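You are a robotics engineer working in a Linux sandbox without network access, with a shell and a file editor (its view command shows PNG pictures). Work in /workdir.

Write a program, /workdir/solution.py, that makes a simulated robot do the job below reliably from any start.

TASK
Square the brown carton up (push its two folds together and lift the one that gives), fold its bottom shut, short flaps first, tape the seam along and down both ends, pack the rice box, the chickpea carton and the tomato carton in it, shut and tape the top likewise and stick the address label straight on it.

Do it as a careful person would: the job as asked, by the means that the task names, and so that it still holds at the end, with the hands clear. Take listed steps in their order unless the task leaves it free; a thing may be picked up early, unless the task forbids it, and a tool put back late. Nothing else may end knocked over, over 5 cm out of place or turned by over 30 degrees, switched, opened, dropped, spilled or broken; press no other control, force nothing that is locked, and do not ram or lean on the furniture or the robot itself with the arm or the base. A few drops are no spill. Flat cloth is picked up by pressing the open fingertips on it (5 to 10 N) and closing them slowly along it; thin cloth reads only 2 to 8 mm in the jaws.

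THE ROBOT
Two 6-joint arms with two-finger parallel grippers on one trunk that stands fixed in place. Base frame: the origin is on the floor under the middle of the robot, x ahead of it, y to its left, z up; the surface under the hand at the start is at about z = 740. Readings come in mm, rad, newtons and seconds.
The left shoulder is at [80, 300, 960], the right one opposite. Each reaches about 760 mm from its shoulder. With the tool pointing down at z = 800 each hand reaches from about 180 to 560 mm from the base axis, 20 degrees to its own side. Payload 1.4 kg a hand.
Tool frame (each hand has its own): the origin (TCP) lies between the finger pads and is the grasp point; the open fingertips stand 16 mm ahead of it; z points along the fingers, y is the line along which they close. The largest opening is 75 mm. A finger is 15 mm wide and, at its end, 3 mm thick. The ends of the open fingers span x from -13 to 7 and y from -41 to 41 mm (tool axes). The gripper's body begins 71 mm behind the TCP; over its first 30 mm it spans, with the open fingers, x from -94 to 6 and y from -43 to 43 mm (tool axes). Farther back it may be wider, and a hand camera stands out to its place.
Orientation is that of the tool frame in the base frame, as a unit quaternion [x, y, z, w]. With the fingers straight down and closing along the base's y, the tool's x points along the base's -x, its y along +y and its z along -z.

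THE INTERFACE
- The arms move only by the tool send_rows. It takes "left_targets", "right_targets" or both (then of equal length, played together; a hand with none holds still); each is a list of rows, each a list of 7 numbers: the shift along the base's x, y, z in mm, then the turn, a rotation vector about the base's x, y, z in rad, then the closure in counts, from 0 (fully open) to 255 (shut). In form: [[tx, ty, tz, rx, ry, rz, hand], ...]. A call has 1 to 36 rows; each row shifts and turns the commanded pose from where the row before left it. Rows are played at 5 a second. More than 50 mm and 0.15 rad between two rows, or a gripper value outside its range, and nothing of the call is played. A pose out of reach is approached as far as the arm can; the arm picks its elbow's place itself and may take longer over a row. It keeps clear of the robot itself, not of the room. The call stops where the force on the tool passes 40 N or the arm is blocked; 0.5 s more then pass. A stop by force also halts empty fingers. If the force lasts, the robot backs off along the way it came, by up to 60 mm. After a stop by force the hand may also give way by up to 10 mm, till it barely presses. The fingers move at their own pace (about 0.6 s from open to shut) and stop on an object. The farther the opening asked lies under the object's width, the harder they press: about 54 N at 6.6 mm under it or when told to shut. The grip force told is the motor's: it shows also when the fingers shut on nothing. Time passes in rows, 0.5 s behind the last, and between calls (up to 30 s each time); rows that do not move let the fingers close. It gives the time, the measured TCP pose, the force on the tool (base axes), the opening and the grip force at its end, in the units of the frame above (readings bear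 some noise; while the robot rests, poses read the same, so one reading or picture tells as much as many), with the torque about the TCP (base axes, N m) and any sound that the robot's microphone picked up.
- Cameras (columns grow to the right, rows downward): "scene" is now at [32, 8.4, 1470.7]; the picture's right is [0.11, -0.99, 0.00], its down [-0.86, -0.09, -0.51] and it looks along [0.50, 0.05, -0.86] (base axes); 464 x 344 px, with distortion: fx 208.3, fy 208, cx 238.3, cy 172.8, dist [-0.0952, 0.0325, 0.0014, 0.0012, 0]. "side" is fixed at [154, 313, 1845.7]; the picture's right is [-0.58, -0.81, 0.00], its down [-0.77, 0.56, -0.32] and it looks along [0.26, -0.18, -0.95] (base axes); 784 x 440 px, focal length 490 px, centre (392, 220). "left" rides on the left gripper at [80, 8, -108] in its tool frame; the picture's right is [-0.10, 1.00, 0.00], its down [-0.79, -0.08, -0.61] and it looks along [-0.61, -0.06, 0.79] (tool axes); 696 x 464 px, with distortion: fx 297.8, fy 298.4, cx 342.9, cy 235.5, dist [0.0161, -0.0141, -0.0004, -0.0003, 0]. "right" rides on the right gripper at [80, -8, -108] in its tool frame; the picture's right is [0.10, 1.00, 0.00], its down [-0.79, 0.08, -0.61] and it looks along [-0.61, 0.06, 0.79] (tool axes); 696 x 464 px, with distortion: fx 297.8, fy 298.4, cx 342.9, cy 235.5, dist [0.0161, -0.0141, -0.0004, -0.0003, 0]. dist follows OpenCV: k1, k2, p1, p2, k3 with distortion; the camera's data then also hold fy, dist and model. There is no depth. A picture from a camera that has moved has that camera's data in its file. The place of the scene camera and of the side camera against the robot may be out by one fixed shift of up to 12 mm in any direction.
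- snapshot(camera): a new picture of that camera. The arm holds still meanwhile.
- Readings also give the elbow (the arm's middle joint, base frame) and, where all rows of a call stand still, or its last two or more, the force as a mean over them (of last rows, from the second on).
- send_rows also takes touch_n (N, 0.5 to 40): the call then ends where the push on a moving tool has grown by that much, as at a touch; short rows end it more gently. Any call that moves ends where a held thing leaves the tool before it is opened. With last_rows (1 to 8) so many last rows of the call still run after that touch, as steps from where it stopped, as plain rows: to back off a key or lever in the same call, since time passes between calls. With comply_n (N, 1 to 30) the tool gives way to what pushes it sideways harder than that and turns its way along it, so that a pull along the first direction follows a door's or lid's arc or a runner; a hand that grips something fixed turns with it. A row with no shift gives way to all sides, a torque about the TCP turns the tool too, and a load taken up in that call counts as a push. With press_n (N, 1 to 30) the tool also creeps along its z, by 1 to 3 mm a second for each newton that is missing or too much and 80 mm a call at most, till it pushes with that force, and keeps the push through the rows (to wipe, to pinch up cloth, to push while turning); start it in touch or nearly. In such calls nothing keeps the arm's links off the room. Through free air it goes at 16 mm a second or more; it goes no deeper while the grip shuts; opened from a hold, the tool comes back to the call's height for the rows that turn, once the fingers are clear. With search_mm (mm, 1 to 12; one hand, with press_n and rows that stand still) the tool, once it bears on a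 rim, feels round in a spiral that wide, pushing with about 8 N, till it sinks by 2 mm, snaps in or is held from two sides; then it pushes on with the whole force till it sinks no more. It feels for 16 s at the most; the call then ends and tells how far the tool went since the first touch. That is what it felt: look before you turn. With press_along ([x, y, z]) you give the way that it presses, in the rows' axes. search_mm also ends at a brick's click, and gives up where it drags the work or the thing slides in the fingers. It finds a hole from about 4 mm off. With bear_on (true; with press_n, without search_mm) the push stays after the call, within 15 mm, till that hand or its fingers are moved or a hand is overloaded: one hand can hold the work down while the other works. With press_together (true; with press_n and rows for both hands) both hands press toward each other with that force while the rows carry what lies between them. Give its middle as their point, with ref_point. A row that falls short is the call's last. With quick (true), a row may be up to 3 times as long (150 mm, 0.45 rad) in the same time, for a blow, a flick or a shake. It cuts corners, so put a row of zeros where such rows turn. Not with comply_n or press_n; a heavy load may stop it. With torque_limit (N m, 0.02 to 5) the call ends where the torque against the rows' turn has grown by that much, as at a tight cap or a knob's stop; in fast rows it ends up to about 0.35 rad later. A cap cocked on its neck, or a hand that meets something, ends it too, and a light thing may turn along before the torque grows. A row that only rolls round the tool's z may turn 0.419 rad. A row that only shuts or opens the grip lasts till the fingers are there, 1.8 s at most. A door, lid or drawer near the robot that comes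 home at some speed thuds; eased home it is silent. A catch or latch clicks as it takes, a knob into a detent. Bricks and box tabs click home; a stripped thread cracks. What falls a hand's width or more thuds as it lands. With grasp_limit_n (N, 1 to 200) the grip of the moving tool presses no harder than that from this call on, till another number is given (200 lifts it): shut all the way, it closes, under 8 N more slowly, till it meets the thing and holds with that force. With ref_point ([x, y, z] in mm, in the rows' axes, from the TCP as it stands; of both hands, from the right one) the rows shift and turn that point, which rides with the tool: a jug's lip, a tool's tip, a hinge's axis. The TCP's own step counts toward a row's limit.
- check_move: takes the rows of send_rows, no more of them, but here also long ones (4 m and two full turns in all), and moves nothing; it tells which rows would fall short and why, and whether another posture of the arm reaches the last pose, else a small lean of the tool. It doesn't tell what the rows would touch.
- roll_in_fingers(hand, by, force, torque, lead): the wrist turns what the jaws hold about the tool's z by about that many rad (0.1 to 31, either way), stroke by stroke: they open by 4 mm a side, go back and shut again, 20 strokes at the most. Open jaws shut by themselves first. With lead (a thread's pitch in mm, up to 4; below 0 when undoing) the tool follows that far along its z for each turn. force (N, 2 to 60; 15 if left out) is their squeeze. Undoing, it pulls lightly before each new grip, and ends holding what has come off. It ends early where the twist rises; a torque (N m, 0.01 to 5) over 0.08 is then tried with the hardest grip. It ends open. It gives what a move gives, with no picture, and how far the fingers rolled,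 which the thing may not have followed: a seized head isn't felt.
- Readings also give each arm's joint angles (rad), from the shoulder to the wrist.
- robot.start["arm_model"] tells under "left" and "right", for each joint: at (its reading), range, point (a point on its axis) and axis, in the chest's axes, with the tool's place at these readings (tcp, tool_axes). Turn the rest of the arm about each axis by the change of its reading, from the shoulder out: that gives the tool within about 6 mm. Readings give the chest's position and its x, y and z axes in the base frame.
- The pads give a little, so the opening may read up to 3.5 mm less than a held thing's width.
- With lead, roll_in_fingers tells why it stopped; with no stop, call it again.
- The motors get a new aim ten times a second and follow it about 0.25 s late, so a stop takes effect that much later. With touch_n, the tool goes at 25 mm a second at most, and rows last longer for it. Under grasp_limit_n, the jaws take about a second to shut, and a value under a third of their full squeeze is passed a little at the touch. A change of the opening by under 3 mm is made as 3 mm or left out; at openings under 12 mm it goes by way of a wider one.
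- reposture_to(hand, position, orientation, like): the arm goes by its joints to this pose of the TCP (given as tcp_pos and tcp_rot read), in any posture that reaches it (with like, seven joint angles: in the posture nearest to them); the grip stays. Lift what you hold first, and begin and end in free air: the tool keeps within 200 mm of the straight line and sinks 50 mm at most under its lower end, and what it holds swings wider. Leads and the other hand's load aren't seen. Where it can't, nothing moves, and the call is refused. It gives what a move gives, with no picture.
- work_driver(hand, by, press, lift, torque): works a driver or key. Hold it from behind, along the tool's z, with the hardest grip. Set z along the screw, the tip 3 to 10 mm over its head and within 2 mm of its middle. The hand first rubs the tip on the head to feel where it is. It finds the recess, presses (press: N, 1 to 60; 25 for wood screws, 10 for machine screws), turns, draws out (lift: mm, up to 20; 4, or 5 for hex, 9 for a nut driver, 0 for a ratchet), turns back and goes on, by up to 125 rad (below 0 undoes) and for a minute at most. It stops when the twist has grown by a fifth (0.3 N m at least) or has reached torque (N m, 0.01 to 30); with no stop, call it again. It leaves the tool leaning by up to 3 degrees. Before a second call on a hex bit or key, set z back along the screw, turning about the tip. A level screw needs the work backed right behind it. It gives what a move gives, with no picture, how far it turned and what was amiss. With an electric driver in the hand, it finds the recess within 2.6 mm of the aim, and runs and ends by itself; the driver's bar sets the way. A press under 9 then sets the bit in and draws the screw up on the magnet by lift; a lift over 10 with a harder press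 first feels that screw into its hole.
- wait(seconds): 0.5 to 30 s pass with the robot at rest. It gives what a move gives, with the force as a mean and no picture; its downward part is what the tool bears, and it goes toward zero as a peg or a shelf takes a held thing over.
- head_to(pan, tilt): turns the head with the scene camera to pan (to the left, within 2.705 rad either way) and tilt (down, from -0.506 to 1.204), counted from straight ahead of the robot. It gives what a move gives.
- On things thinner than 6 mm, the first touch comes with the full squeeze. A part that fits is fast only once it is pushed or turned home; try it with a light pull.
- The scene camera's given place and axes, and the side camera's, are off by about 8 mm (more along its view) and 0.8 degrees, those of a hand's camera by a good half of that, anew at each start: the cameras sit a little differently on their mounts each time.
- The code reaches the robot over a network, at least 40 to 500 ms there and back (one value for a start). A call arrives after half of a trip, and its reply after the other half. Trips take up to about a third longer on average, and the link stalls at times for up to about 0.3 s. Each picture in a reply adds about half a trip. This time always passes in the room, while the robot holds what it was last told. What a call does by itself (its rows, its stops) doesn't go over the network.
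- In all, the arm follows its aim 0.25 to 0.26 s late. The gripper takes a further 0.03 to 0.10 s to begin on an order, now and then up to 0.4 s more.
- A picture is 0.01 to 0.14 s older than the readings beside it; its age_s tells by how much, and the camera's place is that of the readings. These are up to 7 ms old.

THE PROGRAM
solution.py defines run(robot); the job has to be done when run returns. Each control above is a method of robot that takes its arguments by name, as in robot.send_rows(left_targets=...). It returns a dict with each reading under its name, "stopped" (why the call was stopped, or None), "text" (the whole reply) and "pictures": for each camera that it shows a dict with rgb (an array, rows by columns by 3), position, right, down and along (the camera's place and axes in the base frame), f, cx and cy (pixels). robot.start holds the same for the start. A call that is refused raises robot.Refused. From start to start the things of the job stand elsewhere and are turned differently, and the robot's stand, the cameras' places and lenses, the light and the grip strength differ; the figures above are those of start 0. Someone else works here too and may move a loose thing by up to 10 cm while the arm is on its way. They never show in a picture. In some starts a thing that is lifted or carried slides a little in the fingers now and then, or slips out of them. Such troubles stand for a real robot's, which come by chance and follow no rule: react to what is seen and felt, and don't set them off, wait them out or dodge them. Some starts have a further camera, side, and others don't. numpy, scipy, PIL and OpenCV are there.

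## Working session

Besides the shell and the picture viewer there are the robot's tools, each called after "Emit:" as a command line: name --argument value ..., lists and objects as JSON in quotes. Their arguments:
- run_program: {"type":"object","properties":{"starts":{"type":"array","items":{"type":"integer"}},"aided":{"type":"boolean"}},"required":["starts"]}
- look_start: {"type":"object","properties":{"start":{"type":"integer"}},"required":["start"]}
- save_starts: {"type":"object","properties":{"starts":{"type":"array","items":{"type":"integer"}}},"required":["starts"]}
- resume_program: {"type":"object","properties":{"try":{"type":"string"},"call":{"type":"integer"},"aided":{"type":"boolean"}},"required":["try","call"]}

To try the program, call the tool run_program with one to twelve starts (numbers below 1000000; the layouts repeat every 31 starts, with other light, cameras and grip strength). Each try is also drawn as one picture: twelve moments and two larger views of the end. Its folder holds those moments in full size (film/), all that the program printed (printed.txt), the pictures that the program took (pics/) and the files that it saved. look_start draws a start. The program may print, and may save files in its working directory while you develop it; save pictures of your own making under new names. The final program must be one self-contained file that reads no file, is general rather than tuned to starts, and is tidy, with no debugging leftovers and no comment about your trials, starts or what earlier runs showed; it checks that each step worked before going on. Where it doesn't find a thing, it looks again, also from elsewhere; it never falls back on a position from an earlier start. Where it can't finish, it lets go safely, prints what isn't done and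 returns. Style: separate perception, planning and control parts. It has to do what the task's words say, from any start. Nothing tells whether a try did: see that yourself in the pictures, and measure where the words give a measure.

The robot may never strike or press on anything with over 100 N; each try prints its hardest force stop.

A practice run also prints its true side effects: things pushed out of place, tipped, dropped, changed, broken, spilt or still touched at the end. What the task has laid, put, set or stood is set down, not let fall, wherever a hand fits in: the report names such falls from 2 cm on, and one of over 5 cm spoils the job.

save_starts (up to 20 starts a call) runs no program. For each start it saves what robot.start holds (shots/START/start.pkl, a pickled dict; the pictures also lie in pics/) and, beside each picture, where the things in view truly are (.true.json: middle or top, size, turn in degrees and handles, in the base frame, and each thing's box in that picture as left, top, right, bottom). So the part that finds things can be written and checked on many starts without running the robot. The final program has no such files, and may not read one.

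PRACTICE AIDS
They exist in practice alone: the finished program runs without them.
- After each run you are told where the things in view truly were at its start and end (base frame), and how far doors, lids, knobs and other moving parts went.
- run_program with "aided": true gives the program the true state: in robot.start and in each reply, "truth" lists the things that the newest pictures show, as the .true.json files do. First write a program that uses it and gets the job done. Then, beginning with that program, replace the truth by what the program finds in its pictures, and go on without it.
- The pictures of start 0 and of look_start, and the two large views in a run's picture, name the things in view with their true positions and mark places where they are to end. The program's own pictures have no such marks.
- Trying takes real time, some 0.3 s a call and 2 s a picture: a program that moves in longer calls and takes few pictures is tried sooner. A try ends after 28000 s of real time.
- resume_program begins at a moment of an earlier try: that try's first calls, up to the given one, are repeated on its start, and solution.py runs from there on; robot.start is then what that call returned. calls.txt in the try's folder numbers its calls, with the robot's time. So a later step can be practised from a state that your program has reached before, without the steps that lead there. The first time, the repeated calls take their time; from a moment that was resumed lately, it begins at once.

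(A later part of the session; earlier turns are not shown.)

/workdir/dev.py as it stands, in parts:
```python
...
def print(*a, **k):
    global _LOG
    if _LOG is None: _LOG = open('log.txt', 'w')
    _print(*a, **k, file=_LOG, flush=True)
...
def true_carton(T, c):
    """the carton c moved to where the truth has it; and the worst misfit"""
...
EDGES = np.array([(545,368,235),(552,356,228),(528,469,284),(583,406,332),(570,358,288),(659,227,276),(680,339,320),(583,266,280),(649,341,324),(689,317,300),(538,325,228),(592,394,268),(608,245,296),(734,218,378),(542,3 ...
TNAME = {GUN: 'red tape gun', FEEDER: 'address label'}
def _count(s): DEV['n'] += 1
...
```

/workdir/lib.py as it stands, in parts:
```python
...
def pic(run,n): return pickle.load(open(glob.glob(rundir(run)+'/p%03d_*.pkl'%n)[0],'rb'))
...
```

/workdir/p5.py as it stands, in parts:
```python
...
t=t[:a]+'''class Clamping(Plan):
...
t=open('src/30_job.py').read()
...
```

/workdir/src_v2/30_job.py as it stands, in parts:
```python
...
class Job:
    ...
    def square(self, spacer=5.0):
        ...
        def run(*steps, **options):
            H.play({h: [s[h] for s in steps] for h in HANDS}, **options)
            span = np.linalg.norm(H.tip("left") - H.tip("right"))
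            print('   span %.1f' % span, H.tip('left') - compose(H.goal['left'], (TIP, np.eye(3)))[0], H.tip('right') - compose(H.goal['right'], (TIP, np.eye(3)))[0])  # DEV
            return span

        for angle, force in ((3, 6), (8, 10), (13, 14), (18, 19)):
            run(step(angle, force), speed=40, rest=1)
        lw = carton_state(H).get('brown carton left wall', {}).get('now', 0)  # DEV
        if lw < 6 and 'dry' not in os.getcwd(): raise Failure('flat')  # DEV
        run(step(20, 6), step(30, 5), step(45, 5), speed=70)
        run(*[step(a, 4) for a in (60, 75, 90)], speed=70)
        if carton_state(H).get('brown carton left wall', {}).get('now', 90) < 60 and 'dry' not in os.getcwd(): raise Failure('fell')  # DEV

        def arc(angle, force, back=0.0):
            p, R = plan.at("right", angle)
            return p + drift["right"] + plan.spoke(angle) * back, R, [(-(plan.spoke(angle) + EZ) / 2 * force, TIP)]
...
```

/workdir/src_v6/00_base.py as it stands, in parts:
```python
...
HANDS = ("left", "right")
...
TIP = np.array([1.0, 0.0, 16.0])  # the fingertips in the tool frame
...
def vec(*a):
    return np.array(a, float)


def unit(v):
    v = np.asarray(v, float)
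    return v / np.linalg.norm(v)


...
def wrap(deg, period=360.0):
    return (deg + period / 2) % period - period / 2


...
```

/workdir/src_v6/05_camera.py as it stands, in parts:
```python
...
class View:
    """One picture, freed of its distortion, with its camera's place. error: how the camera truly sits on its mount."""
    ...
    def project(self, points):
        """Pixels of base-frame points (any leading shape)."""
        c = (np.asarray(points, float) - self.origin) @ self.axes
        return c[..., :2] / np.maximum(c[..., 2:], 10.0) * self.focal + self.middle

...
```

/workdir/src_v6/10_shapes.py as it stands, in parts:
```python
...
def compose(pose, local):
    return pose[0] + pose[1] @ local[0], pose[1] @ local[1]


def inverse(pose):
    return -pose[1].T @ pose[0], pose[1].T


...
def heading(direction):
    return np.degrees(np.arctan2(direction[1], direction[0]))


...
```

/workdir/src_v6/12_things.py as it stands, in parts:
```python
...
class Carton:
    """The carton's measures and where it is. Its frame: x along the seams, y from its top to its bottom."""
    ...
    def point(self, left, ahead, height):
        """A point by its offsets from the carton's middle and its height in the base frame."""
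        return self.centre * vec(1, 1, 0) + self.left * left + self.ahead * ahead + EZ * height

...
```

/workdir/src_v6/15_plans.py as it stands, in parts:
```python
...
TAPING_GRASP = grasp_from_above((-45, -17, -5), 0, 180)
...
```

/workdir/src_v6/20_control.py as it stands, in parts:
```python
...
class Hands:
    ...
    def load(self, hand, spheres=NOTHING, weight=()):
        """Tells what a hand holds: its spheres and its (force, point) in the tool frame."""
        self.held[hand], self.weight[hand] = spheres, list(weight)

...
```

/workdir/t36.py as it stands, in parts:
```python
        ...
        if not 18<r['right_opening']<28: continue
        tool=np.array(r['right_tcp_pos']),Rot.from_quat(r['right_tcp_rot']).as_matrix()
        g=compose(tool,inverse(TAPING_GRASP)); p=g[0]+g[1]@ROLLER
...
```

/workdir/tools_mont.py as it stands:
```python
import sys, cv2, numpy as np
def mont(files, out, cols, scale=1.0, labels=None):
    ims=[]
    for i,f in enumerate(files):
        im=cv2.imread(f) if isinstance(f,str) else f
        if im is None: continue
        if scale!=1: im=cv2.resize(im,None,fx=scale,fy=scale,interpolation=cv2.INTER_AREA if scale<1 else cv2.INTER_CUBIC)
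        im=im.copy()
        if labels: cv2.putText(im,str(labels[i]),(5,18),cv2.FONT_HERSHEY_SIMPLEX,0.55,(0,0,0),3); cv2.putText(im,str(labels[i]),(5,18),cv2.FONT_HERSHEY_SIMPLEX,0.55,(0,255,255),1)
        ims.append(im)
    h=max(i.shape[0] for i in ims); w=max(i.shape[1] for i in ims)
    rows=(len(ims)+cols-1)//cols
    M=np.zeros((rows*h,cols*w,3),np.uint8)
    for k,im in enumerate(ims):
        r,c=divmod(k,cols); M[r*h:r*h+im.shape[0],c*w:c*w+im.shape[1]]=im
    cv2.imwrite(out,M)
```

View /workdir/v/a.png

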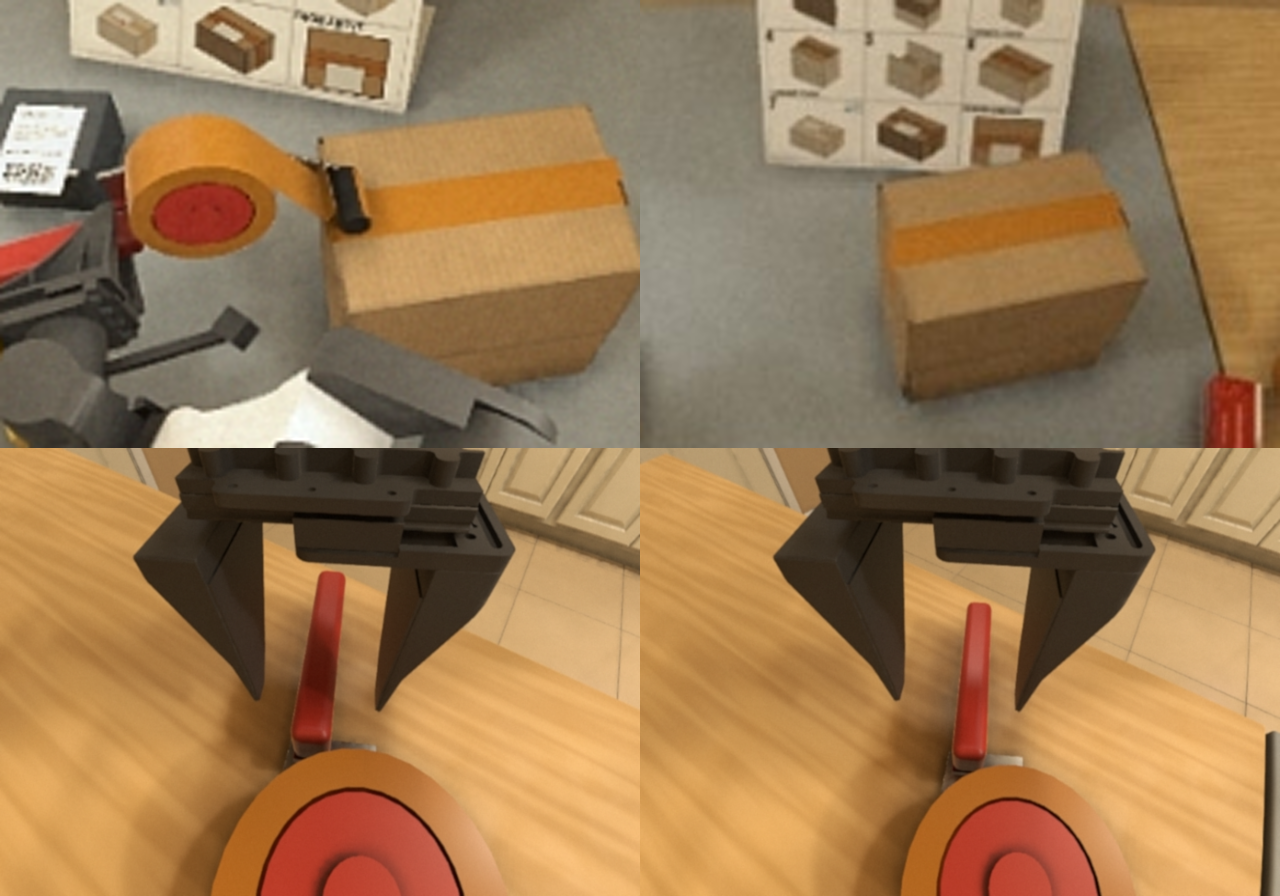

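```bash
cd /workdir && python3 - <<'E'
from lib import *
src=open('dev.py').read(); exec(src[src.index('LOCAL = '):src.index('EDGES =')])
for run in sorted(os.listdir('runs')):
    if int(run[:3])<45: continue
    for f in sorted(glob.glob('runs/%s/p*_scene.pkl'%run)):
        p=pickle.load(open(f,'rb')); T=p['truth']; t=T.get('red tape gun'); o=p.get('read')
        if not t or not o or t['centre'][2]<850 or 'handles' not in t: continue
        R=Rot.from_quat(o['right_tcp_rot']).as_matrix(); g=compose((np.array(o['right_tcp_pos']),R),inverse(TAPING_GRASP))
        d=unit(np.array(t['handles'][0])-t['centre']); d0=unit(g[1]@vec(-93.2,-17.6,0))
        nose=np.degrees(np.arctan2(np.hypot(*g[1][:2,0]),-g[1][2,0]))
        if nose>75:
            c=T.get('brown carton front bottom flap') or T.get('brown carton front top flap')
            print(run,f[-13:-10],'nose %.0f'%nose,'true-read heading %.1f'%wrap(heading(d)-heading(d0),360),'pitch %.1f'%np.degrees(np.arcsin(d[2])-np.arcsin(d0[2])),'gun axis %.1f'%heading(-g[1][:,2]),'carton',c and round(wrap(heading(np.array(c['axis']))-90,180),1), {k:v for k,v in t.items() if k in('yaw','tilt')})
E
grep -v picture runs/073_start148/log.txt | grep -E "C=" | sed -n '4,9p' | cut -c1-90
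```

```text
045_start20 136 nose 100 true-read heading -0.1 pitch -3.3 gun axis 14.1 carton 15.0 {'yaw': -76.0, 'tilt': 88}
053_start20 325 nose 89 true-read heading -0.9 pitch -2.8 gun axis 14.0 carton 15.0 {'yaw': -77.0, 'tilt': 88}
056_start100 145 nose 91 true-read heading 10.4 pitch -5.7 gun axis 15.0 carton 21.2 {'yaw': -65.0, 'tilt': 88}
056_start109 134 nose 80 true-read heading -0.7 pitch -5.1 gun axis 11.8 carton 5.1 {'yaw': -78.0, 'tilt': 95}
056_start111 146 nose 79 true-read heading 1.4 pitch 0.2 gun axis 14.6 carton 15.0 {'yaw': -74.0, 'tilt': 91}
056_start111 148 nose 97 true-read heading 1.0 pitch -0.1 gun axis 14.3 carton 15.0 {'yaw': -74.0, 'tilt': 91}
056_start98 134 nose 94 true-read heading 0.4 pitch -3.3 gun axis 13.7 carton 14.5 {'yaw': -76.0, 'tilt': 91}
060_start126 152 nose 96 true-read heading -0.2 pitch -2.2 gun axis 7.9 carton 6.9 {'yaw': -82.0, 'tilt': 90}
060_start129 153 nose 87 true-read heading 0.5 pitch -2.5 gun axis 4.5 carton 6.3 {'yaw': -84.0, 'tilt': 96}
062_start126 151 nose 78 true-read heading 0.1 pitch -1.7 gun axis 7.1 carton 7.5 {'yaw': -83.0, 'tilt': 89}
062_start126 153 nose 98 true-read heading 0.1 pitch -2.2 gun axis 7.1 carton 7.5 {'yaw': -83.0, 'tilt': 89}
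063_start148 155 nose 80 true-read heading 1.8 pitch -0.6 gun axis 6.7 carton 8.0 {'yaw': -81.0, 'tilt': 90}
063_start148 157 nose 100 true-read heading 1.1 pitch -1.7 gun axis 6.8 carton 8.0 {'yaw': -82.0, 'tilt': 90}
069_start124 207 nose 76 true-read heading 0.8 pitch -6.2 gun axis 10.8 carton 11.0 {'yaw': -78.0, 'tilt': 90}
069_start124 210 nose 93 true-read heading 1.3 pitch -6.8 gun axis 11.2 carton 11.0 {'yaw': -78.0, 'tilt': 90}
069_start126 194 nose 88 true-read heading -1.4 pitch -2.7 gun axis 4.5 carton 5.7 {'yaw': -87.0, 'tilt': 89}
073_start148 213 nose 79 true-read heading 0.5 pitch -0.2 gun axis 9.9 carton 10.4 {'yaw': -79.0, 'tilt': 90}
073_start148 216 nose 100 true-read heading 0.8 pitch 0.1 gun axis 10.1 carton 10.4 {'yaw': -79.0, 'tilt': 90}
   C=0 tip 90 [ 464. -113.] 98.1  (40.0, 0.0) (8019 0.78 0.84) (7882 0.77 0.81) ERR [8.5 1
   C=0 tip 90 [ 471.4 -111.5] 96.2  (50.0, 0.0) (7883 0.78 0.94) ERR [8.8 1.1] -0.7 miss 1
   C=0 tip 90 [ 475.7 -110.2] 96.4  (50.0, 40.0) (6604 0.78 0.87) (5394 0.54 0.65) ERR [8.
   C=0 tip 90 [ 456.4 -111.7] 99.8  (50.0, 50.0) (6362 0.75 0.90) ERR [5.2 1. ] 0.3 miss 1
   C=0 tip 90 [ 456.3 -111.5] 99.8  (50.0, 50.0) (6374 0.75 0.89) ERR [5.2 1.1] 0.3 miss 1
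   C=0 tip 90 [ 449.5 -127.9] 106.5   (6902 0.82 0.85) (6737 0.78 0.77) ERR [ 4.9 -1.4] 0.
```

```bash
cd /workdir && for x in 045_start20:146 053_start20:325 056_start111:148 056_start98:134 060_start126:152 060_start129:153 062_start126:153 063_start148:157; do r=${x%:*}; n=${x#*:}; echo "== $r"; awk -v n=$n '$1+0>=n && /^ *[0-9]+ t/{f=1} f' runs/$r/log.txt | grep -v picture | grep -E "\| [rl]|roller|!!!" | head -19 | sed -E 's/^ *[0-9]+ t[0-9. ]+\| (.) \[[^]]*\] /\1/; s/o[0-9]+.[0-9]//; s/ off .*//; s/true.*//' | tr '\n' ' ' | sed -E 's/ +/ /g; s/ ([rl])e\[/\n \1 e[/g' | cut -c1-110 | head -11; echo; done
```

```text
== 045_start20
le[0.2 -0.7 1.8] r[0 0 0] F[-1 -1 -1]
 r e[-0.7 0.1 -11.4] r[0 2 0] F[1 2 -6]
 r e[-0.6 0.7 -11.3] r[0 2 0] F[1 3 -5]
 r e[-0.9 0.5 -13. ] r[-1 2 0] F[0 3 -4]
 r e[-1.1 1.5 -13.5] r[-1 2 1] F[1 2 -4]
 r e[-0.8 -0.8 -13.8] r[-1 2 0] F[-1 -3 -3] heard: snap
 r e[0.8 1.5 -15.1] r[-1 2 1] F[0 -2 -5]
 r e[-1. -2.1 -3. ] r[0 0 0] F[2 -1 -4]
 r e[-4.6 -4.4 -5.6] r[-2 1 0] F[-2 3 -5]
 r e[-6.3 -1.4 -5.1] r[-1 2 0] F[1 0 -3]
 r e[0. 0. 0.] r[0 0 0] F[-1 1 -2] TOUCH1r

== 053_start20
re[-0.5 -1.5 -1.1] r[-8 -1 -1] F[0 -3 3]
 r e[-3.6 15.7 -3.8] r[5 1 4] F[-2 9 -4] the right forearm leant on something, up to 7 N ; heard: rip
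 r e[-6.7 22.8 -5.1] r[6 2 6] F[-2 10 -5] the right forearm leant on something, up to 8 N ; heard: rip
 r e[-2. 1.8 -8.3] r[1 1 0] F[-1 1 -3]
 l e[-0.4 -0.1 -0.8] r[0 0 0] F[-1 0 -2]
 l e[1. 0.1 2. ] r[0 0 0] F[0 1 0]
 r e[-1.5 1.7 -12.5] r[-1 2 0] F[1 1 -6] heard: snap
 r e[0. 0. 0.] r[0 0 0] F[-2 1 -1] heard: thud ; stopped in row 25 (right hand): the held thing left the tool;
 r e[-7.4 -1.7 -9.8] r[2 2 2] F[-3 1 -1]
 r e[-4.8 -2.7 -4.5] r[-1 2 0] F[2 -2 0]
 r e[0. 0. 0.] r[0 0 0] F[-1 0 -1] TOUCH1r

== 056_start111
le[-5.2 0.5 1.5] r[0 0 1] F[-2 2 -1]
 l e[38.1 -27.4 56.2] r[-7 -13 -1] F[-3 3 18]
 r e[0. 0. 0.] r[0 0 0] F[0 -2 2] right OUT: row 2 (row 2: the arm would meet the other arm; short by 5.0 mm a
 r e[0. 0. 0.] r[0 0 0] F[0 -2 3] right OUT: row 1 (row 1: the arm would meet the other arm; short by 4.0 mm a
 r e[0. 4.1 4.1] r[-6 -1 1] F[0 2 8] roller [109.9 -27.6 -3.5]
 r e[0. 0. 0.] r[0 0 0] F[0 -2 9] right OUT: row 4 (row 4: the arm would meet the other arm; short by 4.0 mm a
 l e[3.1 0.4 -0.9] r[0 0 0] F[0 -1 -1]
 l e[1. 0. 1.7] r[0 0 0] F[1 1 0]
 r e[-0.2 3.5 -24.3] r[15 4 -1] F[0 0 -5] heard: snap, rip, snap roller [253.9 3. 57.5]
 r e[-2.5 5.4 -9.4] r[3 1 0] F[-3 0 -5]
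 r e[-6.9 7.4 -3.9] r[2 1 0] F[-3 0 -4]

== 056_start98
le[0. 0. 0.] r[0 0 0] F[1 -1 1] left OUT: row 26 (row 26: the arm would meet the other arm; short by 15.0 mm a
 l e[0. 0. 0.] r[0 0 0] F[0 1 0] left OUT: row 1 (row 1: the arm would meet the other arm; short by 30.0 mm an

== 060_start126
le[0. 0. 0.] r[0 0 0] F[1 0 0] left OUT: row 27 (row 27: the arm would meet the other arm; short by 18.0 mm an
 l e[0. 0. 0.] r[0 0 0] F[1 0 1] left OUT: row 3 (row 3: the arm would meet the other arm; short by 11.0 mm an
 l e[0. 0. 0.] r[0 0 0] F[-1 0 -2] left OUT: row 1 (row 1: the arm would meet the other arm; short by 7.0 mm a
 r e[0. 0. 0.] r[0 0 0] F[0 -2 -1] right OUT: row 1 (row 1: the arm would meet the other arm; short by 13.0 mm

== 060_start129
le[-3.3 2.9 0.4] r[0 0 0] F[0 0 0]
 l e[1.2 -2.8 -1.9] r[0 0 0] F[2 0 1]
 r e[3.2 -11.8 39.1] r[5 -4 -2] F[-5 -10 17] roller [109.2 -2.3 11.7]
 r e[2.8 8. 37.1] r[8 -4 4] F[0 4 16] roller [128.2 -0. 16.7]
 r e[0.1 16.8 42.1] r[-1 -4 6] F[-3 6 19] roller [129.3 6. 14.9]
 r e[1.3 -3. 40. ] r[-4 -4 0] F[-5 -8 19] roller [138.3 4.4 14.4]
 l e[3.9 -3.8 -1.5] r[0 0 0] F[2 -2 1]
 l e[-3.1 3.1 -1. ] r[0 -1 0] F[1 0 1]
 r e[1.4 -5.8 -8.4] r[-3 1 0] F[0 0 -6] roller [183.4 2.8 74.9]
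 r e[-3.7 3.5 -6.4] r[0 1 0] F[0 1 -5]
 r e[-6.7 0.8 -8.6] r[-1 2 1] F[-2 4 -4]

== 062_start126
le[-2.1 -1.7 3.1] r[-1 0 0] F[1 0 1]
 l e[36.6 -29.9 51.2] r[-8 -12 -2] F[-3 3 18]
 r e[1.3 -1.3 4.3] r[-7 0 1] F[0 -2 1] roller [115.4 3.6 11.9]
 r e[1.5 0.5 -0.4] r[-3 1 1] F[1 2 -4] roller [119. -11.7 13.6]
 r e[1. 0.2 5.8] r[-11 1 1] F[1 4 1] roller [111.4 -13.9 9.5]
 r e[2. -4.9 9.2] r[-12 0 -1] F[0 0 5] roller [133.5 -0.6 8.5]
 l e[2.5 3.6 -1.1] r[1 -1 0] F[-2 2 -1]
 l e[0.9 -2.6 -1. ] r[0 0 0] F[0 1 0]
 r e[0.8 0.7 -3. ] r[-3 0 0] F[0 -2 -5] heard: rip roller [189.3 4.1 79.7]
 r e[-3.6 -5.1 -5.7] r[-2 1 0] F[1 -1 -5] heard: snap
 r e[-1.8 -5.7 -4.7] r[-2 1 0] F[0 0 -4]

== 063_start148
le[-0. -1.5 1.1] r[0 0 0] F[-2 2 -1]
 l e[29.1 -28.1 42. ] r[-7 -10 -2] F[0 1 15] heard: rip
 r e[-0.5 -1.6 2.4] r[-12 0 -1] F[0 -2 5] roller [115.1 -2.4 10.1]
 r e[-1. -0.6 -9.8] r[1 1 0] F[-1 -1 -2] roller [147.6 -1.3 -21.6]
 r e[-3.9 7.2 -11.6] r[1 1 2] F[0 6 -5] heard: rip roller [137.5 3.8 -22.5]
 r e[-1.9 10.3 -8.9] r[2 0 3] F[-1 3 -3] roller [129.1 -8.5 -21.5]
 r e[-3.4 13.2 -9.1] r[3 0 4] F[0 6 -4] heard: rip roller [129.1 -7.3 -53.4]
 r e[-2.1 -0.7 -10.1] r[1 1 0] F[1 3 -5] roller [145.5 -3.1 -60.9]
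 l e[-0.6 -0.1 -1.7] r[0 0 0] F[-1 0 0]
 l e[1. 0.8 0.3] r[0 0 0] F[1 0 0]
 r e[-1.9 0.8 -14.7] r[-1 1 0] F[-2 -2 -6] heard: snap roller [194.5 -2.1 66.9]
```

```bash
cd /workdir && python3 - <<'E'
from lib import *
src=open('dev.py').read(); exec(src[src.index('LOCAL = '):src.index('EDGES =')])
ims=[];lab=[]
for run,lo,hi in (('073_start148',238,238),('069_start126',206,215),('069_start124',228,236),('063_start148',170,185)):
    fs=[f for f in sorted(glob.glob('runs/%s/p*_scene.pkl'%run)) if lo<=int(f[-13:-10])<=hi]
    if not fs: print(run,'none'); continue
    p=pickle.load(open(fs[0],'rb')); T=p['truth']; v=View(p['pic'],1.0)
    t=T.get('brown carton left wall'); 
    c,_=true_carton(T,Carton((450,-100),100,tip=90,shut=1))
    px=v.project(c.point(123,0,c.rim-50)).astype(int)
    a=v.rgb[px[1]-45:px[1]+45,px[0]-25:px[0]+25]
    a=np.clip(a*1.5,0,255).astype(np.uint8)
    ims.append(cv2.resize(a[:,:,::-1],None,fx=6,fy=6,interpolation=cv2.INTER_CUBIC)); print(fs[0],round(c.psi))
cv2.imwrite('v/a.png',np.hstack(ims))
E
```

```text
runs/073_start148/p238_scene.pkl 106
runs/069_start126/p212_scene.pkl 102
runs/069_start124/p232_scene.pkl 109
runs/063_start148/p176_scene.pkl 101
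```

View /workdir/v/a.png

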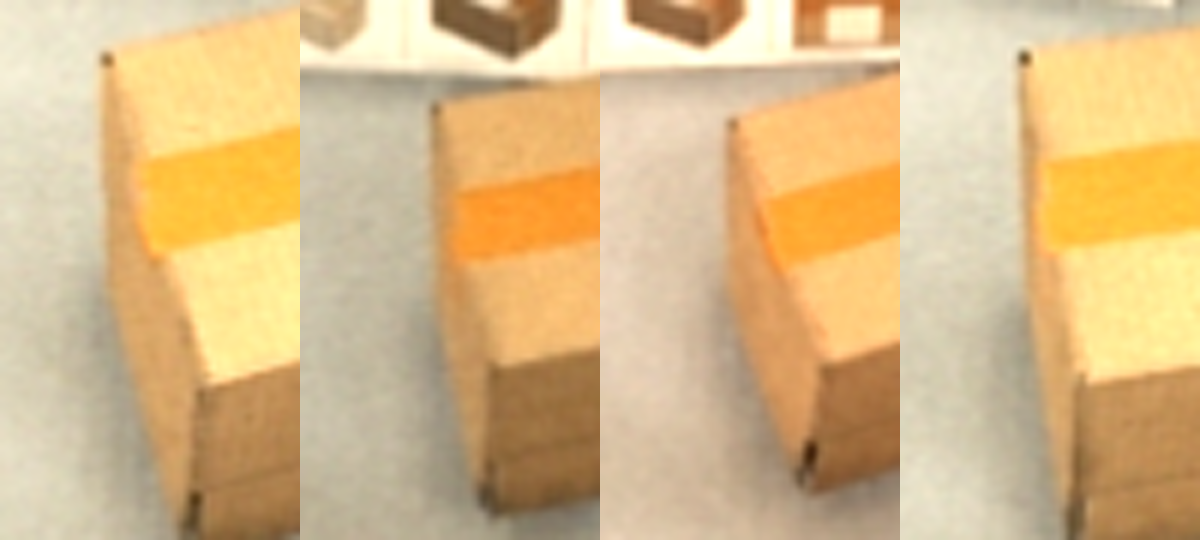

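```bash
cd /workdir && awk '/^=== MARK 240/{f=1} /^=== MARK 302/{f=0} f' runs/073_start148/log.txt | grep -v picture | sed -E 's/ e\[0. 0. 0.\] r\[0 0 0\]//g; s/ o0.0//g; s/ (bbf|fbf|lbf|rbf|btf|ftf|ltf|rtf|bw|lw|rw)=-?[0-9]+//g' | cut -c1-200 | sed -n '1,75p'
```

```text
=== MARK 240 step 7 turn the carton over t 468
    plan Turning 0.64
    plan Carrying 0.99
241 t473.9 | l [396 38 901] e[-0.4 0.9 -0.2] r[0 0 0] F[0 0 1] 
242 t477.5 | r [493 -296 900] e[1.  0.4 -0.1] r[0 0 0] F[-2 1 1] 
   moved=False tip 90 [ 449.6 -127.6] 106.2   (7020 0.83 0.87) (7020 0.83 0.87) ERR [4.8 1. ] 0.5 miss 2
244 t479.1 | l [405  9 901] e[-0.7 -0.1 -0.5] r[0 0 0] F[0 0 2] | r [485 -267 900] e[-1. -0.9 -1.1] r[0 0 0] F[2 -1 -1] 
245 t481.2 | l [408 -2 895] F[-2 4 -1] | r [485 -258 898] F[2 -4 1] 
246 t482.7 | l [406 21 902] F[-2 5 0] | r [473 -237 907] F[1 -5 0] 
247 t484.1 | l [407 64 902] F[0 7 0] | r [451 -198 907] F[3 -8 -1] 
248 t485.5 | l [406 108 903] F[0 7 -1] | r [422 -156 907] F[1 -8 1] 
249 t486.9 | l [408 129 895] F[0 6 1] | r [408 -136 894] F[1 -7 1] 
250 t488.0 | l [408 129 892] F[0 6 2] | r [408 -136 890] F[0 -7 2] 
   spans [243 243 243 242 242 242]
251 t490.0 | l [406 174 901] e[-5.2 -8.4 5. ] r[-3 1 -2] F[0 -1 0] | r [404 -174 900] e[-8.9 11.2 5.3] r[3 1 3] F[0 0 0] 
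   C=0 tip 90 [406.    1.1] 90.1   (7072 0.82 0.90) ERR [4.3 2.2] -0.4 miss 2
    plan Carrying 0.98
253 t492.0 | l [337 175 883] e[-0.6 -0.7 -0.3] r[0 0 0] F[0 0 0] 
254 t493.4 | r [337 -173 883] e[0.8 -0.1 0.7] r[0 0 0] F[1 0 0] 
   moved=False tip 90 [405.7   1.2] 90.3   (6983 0.81 0.89) (6983 0.81 0.89) ERR [4.  2.4] -0.2 miss 2
256 t495.1 | l [337 145 883] e[-0.2 0.2 0.1] r[0 0 0] F[0 0 0] | r [337 -143 883] e[-0.4 0.1 0.5] r[0 0 1] F[-1 0 0] 
257 t497.1 | l [340 135 878] F[-1 5 1] | r [339 -132 880] F[0 -4 0] 
258 t498.5 | l [341 135 899] F[0 5 0] | r [342 -131 900] F[-2 -5 -1] 
     tilt [96] h 158 turn 15
260 t500.1 | l [346 135 928] F[-2 7 -1] | r [346 -132 928] F[-1 -6 -2] 
     tilt [110] h 188 turn 35
262 t501.7 | l [350 135 958] F[-2 7 -2] | r [351 -132 960] F[-2 -8 -1] 
     tilt [178, 177] h 218 turn 55
264 t503.3 | l [402 114 948] F[-2 0 -1] | r [402 -113 948] F[-2 0 -1] 
     tilt [180, 180] h 199 turn 55
   SLIP [243.7 243.3 243.6 243.8 202.9]
266 t505.5 | l [401 189 948] e[0.3 -1.2 1.3] r[-1 0 0] F[0 0 0] | r [403 -188 948] e[0.1 3.1 2.4] r[1 0 0] F[-1 0 0] 
     faces 90 1.34 -0.01 -0.0
     faces 180 1.34 -0.01 0.0
     faces 270 1.34 -0.01 0.01
     faces 360 1.34 -0.01 0.0
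   C=1 tip 180 [339.7  18.8] 87.8   (5076 0.72 0.86) (5171 0.75 1.00) (5167 0.75 0.99) (5171 0.75 1.00) ERR [1.2 4.6] 0.2 miss 3
268 t509.1 | l [230 520 990] e[0. -0.2 -0.8] r[0 0 0] F[0 1 0] 
269 t512.3 | r [230 -520 990] e[-0.3 -1.3 -2.1] r[0 0 0] F[0 0 0] 
     faces 90 1.4 -0.01 -0.01
     faces 180 1.4 -0.01 0.01
     faces 270 1.4 -0.01 0.01
     faces 360 1.4 -0.01 0.01
   C=1 tip 270 [297.8  20.2] 87.6   (4791 0.68 0.72) (4883 0.71 1.00) (4887 0.71 1.00) (4883 0.71 1.00) ERR [7.7 0.3] 7.3 miss 122
!!! Dropped('the carton has left the hands')
    plan Carrying 0.99
271 t515.8 | l [329 193 868] e[-0.4 0.1 0.4] r[0 0 0] F[-1 0 0] 
272 t519.5 | r [317 -154 869] e[-0.4 -1.  0.2] r[0 0 -1] F[0 0 1] 
   moved=False tip 180 [339.2  19. ] 87.6   (5073 0.73 1.00) (5073 0.73 1.00) ERR [0.7 4.8] 0.0 miss 3
274 t521.1 | l [328 163 868] e[0.6 0.1 0.9] r[0 0 0] F[1 0 0] | r [318 -124 869] e[-0.7 1.6 0.7] r[0 0 0] F[-1 -1 0] 
275 t523.1 | l [331 154 864] F[1 5 1] | r [318 -113 864] F[-2 -6 0] 
276 t524.5 | l [356 150 876] F[-1 4 0] | r [346 -117 877] F[-1 -4 -1] 
277 t526.0 | l [405 141 876] F[-2 6 0] | r [401 -125 876] F[-1 -6 0] 
278 t527.4 | l [443 133 866] F[1 6 1] | r [442 -131 867] F[-1 -5 0] 
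279 t528.6 | l [445 133 858] F[0 5 1] | r [442 -131 859] F[0 -4 3] 
   spans [243 243 242 241 241]
280 t530.7 | l [438 174 868] e[-5.5 -9.  5. ] r[-3 1 -2] F[1 -1 0] | r [439 -174 869] e[-2.9 7.7 5.8] r[2 0 1] F[0 0 1] 
   C=0 tip 180 [453.7   0.5] 89.5   (5722 0.67 0.93) ERR [2.7 4.7] 0.2 miss 3
    plan Carrying 0.64
282 t532.3 | l [415 175 808] e[0.1 -0.2 1.7] r[0 0 0] F[0 0 1] 
283 t534.0 | r [410 -173 807] e[1.2 -0.6 0.7] r[0 0 0] F[0 0 1] 
   moved=False tip 180 [453.7   0.5] 89.6   (5650 0.66 0.96) (5650 0.66 0.96) ERR [2.8 4.7] 0.2 miss 3
285 t535.7 | l [415 145 808] e[-0.7 -0.4 -0. ] r[0 0 0] F[1 0 0] | r [411 -143 807] e[-1.3 1.6 0.3] r[0 0 0] F[0 -1 0] 
286 t537.8 | l [416 135 804] F[0 4 1] | r [412 -132 803] F[0 -5 1] 
287 t539.3 | l [414 134 818] F[0 6 0] | r [411 -131 818] F[2 -5 -1] 
     tilt [-172, -172] h 76 turn 15
289 t541.0 | l [408 134 840] F[1 6 0] | r [408 -132 842] F[0 -6 0] 
     tilt [-157, -157] h 100 turn 35
291 t542.5 | l [405 134 860] F[0 6 1] | r [406 -131 863] F[-2 -5 1] 
     tilt [-79, -78] h 121 turn 55
293 t544.1 | l [404 134 866] F[0 6 -1] | r [406 -131 869] F[0 -7 0] 
     tilt [-76, -76] h 126 turn 60
295 t545.7 | l [404 134 854] F[1 7 0] | r [406 -131 857] F[-1 -7 0] 
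     tilt [-83, -82] h 113 turn 60
297 t547.3 | l [403 134 829] F[-1 6 1] | r [404 -131 831] F[-1 -6 2] 
```

```bash
cd /workdir && for d in runs/0{6,7}*; do f=$d/log.txt; [ -f $f ] || continue; awk -v r=$(basename $d) '/^=== MARK/{k=$5} /spans|SLIP/{gsub(/ +/," "); s=$0; if (s ~ /SLIP/ || k==7) print r, "step", k, s}' $f; done | cut -c1-150; cat runs/073_start148/printed.txt | head -20 | cut -c1-300
```

```text
068_start133 step 3  SLIP [254.7 253.9 253.1 240.5]
068_start133 step 3  SLIP [256.1 254.4 254.4 251.6 236.8]
069_start124 step 7  spans [245 245 243 242 243]
069_start124 step 7  spans [244 244 244 245 244 244 242 243]
069_start124 step 7  spans [244 243 244 244 244 244 243 243]
069_start126 step 7  spans [243 242 241 241 241]
069_start126 step 7  spans [243 242 241 241 241 242 242 243]
069_start126 step 7  spans [242 242 241 242 243 244 244 243]
069_start133 step 3  SLIP [254.8 253.4 253.5 248.9 240.7]
069_start133 step 3  SLIP [256.5 254.4 254.1 249.6 226.9]
069_start133 step 3  SLIP [258.1 256.7 255.7 251.2 223.5]
069_start133 step 3  SLIP [345. 320.1]
069_start148 step 3  SLIP [224.1 201.6]
069_start148 step 3  SLIP [218.1 193.4]
069_start148 step 3  SLIP [218.2 192.9]
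072_start148 step 3  SLIP [244.4 230.6]
072_start148 step 3  SLIP [244. 227.1]
072_start148 step 3  SLIP [244.9 233.6]
072_start148 step 3  SLIP [244. 228.5]
072_start148 step 3  SLIP [241.6 237. 229. ]
072_start148 step 3  SLIP [244. 228.5]
073_start148 step 7  spans [243 243 243 242 242 242]
073_start148 step 7  SLIP [243.7 243.3 243.6 243.8 202.9]
073_start148 step 7  spans [243 243 242 241 241]
073_start148 step 7  spans [242 242 242 242 241 241 241 241]
```

```bash
cd /workdir && python3 - <<'E'
from lib import *
ims=[]
for n in (259,261,263,265):
    p=pic('073_start148',n); T=p['truth']; o=p['read']
    tips=[np.array(o[h+'_tcp_pos'])+Rot.from_quat(o[h+'_tcp_rot']).as_matrix()@TIP for h in HANDS]
    print(n,'tips',tips[0],tips[1],{k[13:]:np.array(t['centre']) for k,t in T.items() if 'wall' in k or k=='brown carton'})
    ims.append(cv2.resize(p['pic']['rgb'][60:230,140:330,::-1],None,fx=1.7,fy=1.7,interpolation=cv2.INTER_CUBIC))
cv2.imwrite('v/a.png',np.hstack(ims))
E
```

```text
259 tips [346.2 123.6 889.6] [ 347.1 -119.7  890.6] {'': array([315.,   1., 895.]), 'left wall': array([399., 121., 885.]), 'right wall': array([ 404., -123.,  885.]), 'back wall': array([488.,  -2., 876.])}
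261 tips [348.3 123.1 917.2] [ 347.7 -120.4  917.7] {'': array([319.,   0., 928.]), 'left wall': array([398., 120., 898.]), 'right wall': array([ 403., -123.,  899.]), 'back wall': array([482.,  -3., 869.])}
263 tips [348.3 124.  947.2] [ 349.  -119.8  949.3] {'': array([334.,   9., 921.]), 'left wall': array([341., 130., 838.]), 'back wall': array([341.,   8., 748.])}
265 tips [399.6 102.2 937.8] [ 400.6 -100.7  938.1] {'': array([339.,  17., 915.]), 'left wall': array([344., 136., 828.]), 'back wall': array([338.,  11., 742.])}
```

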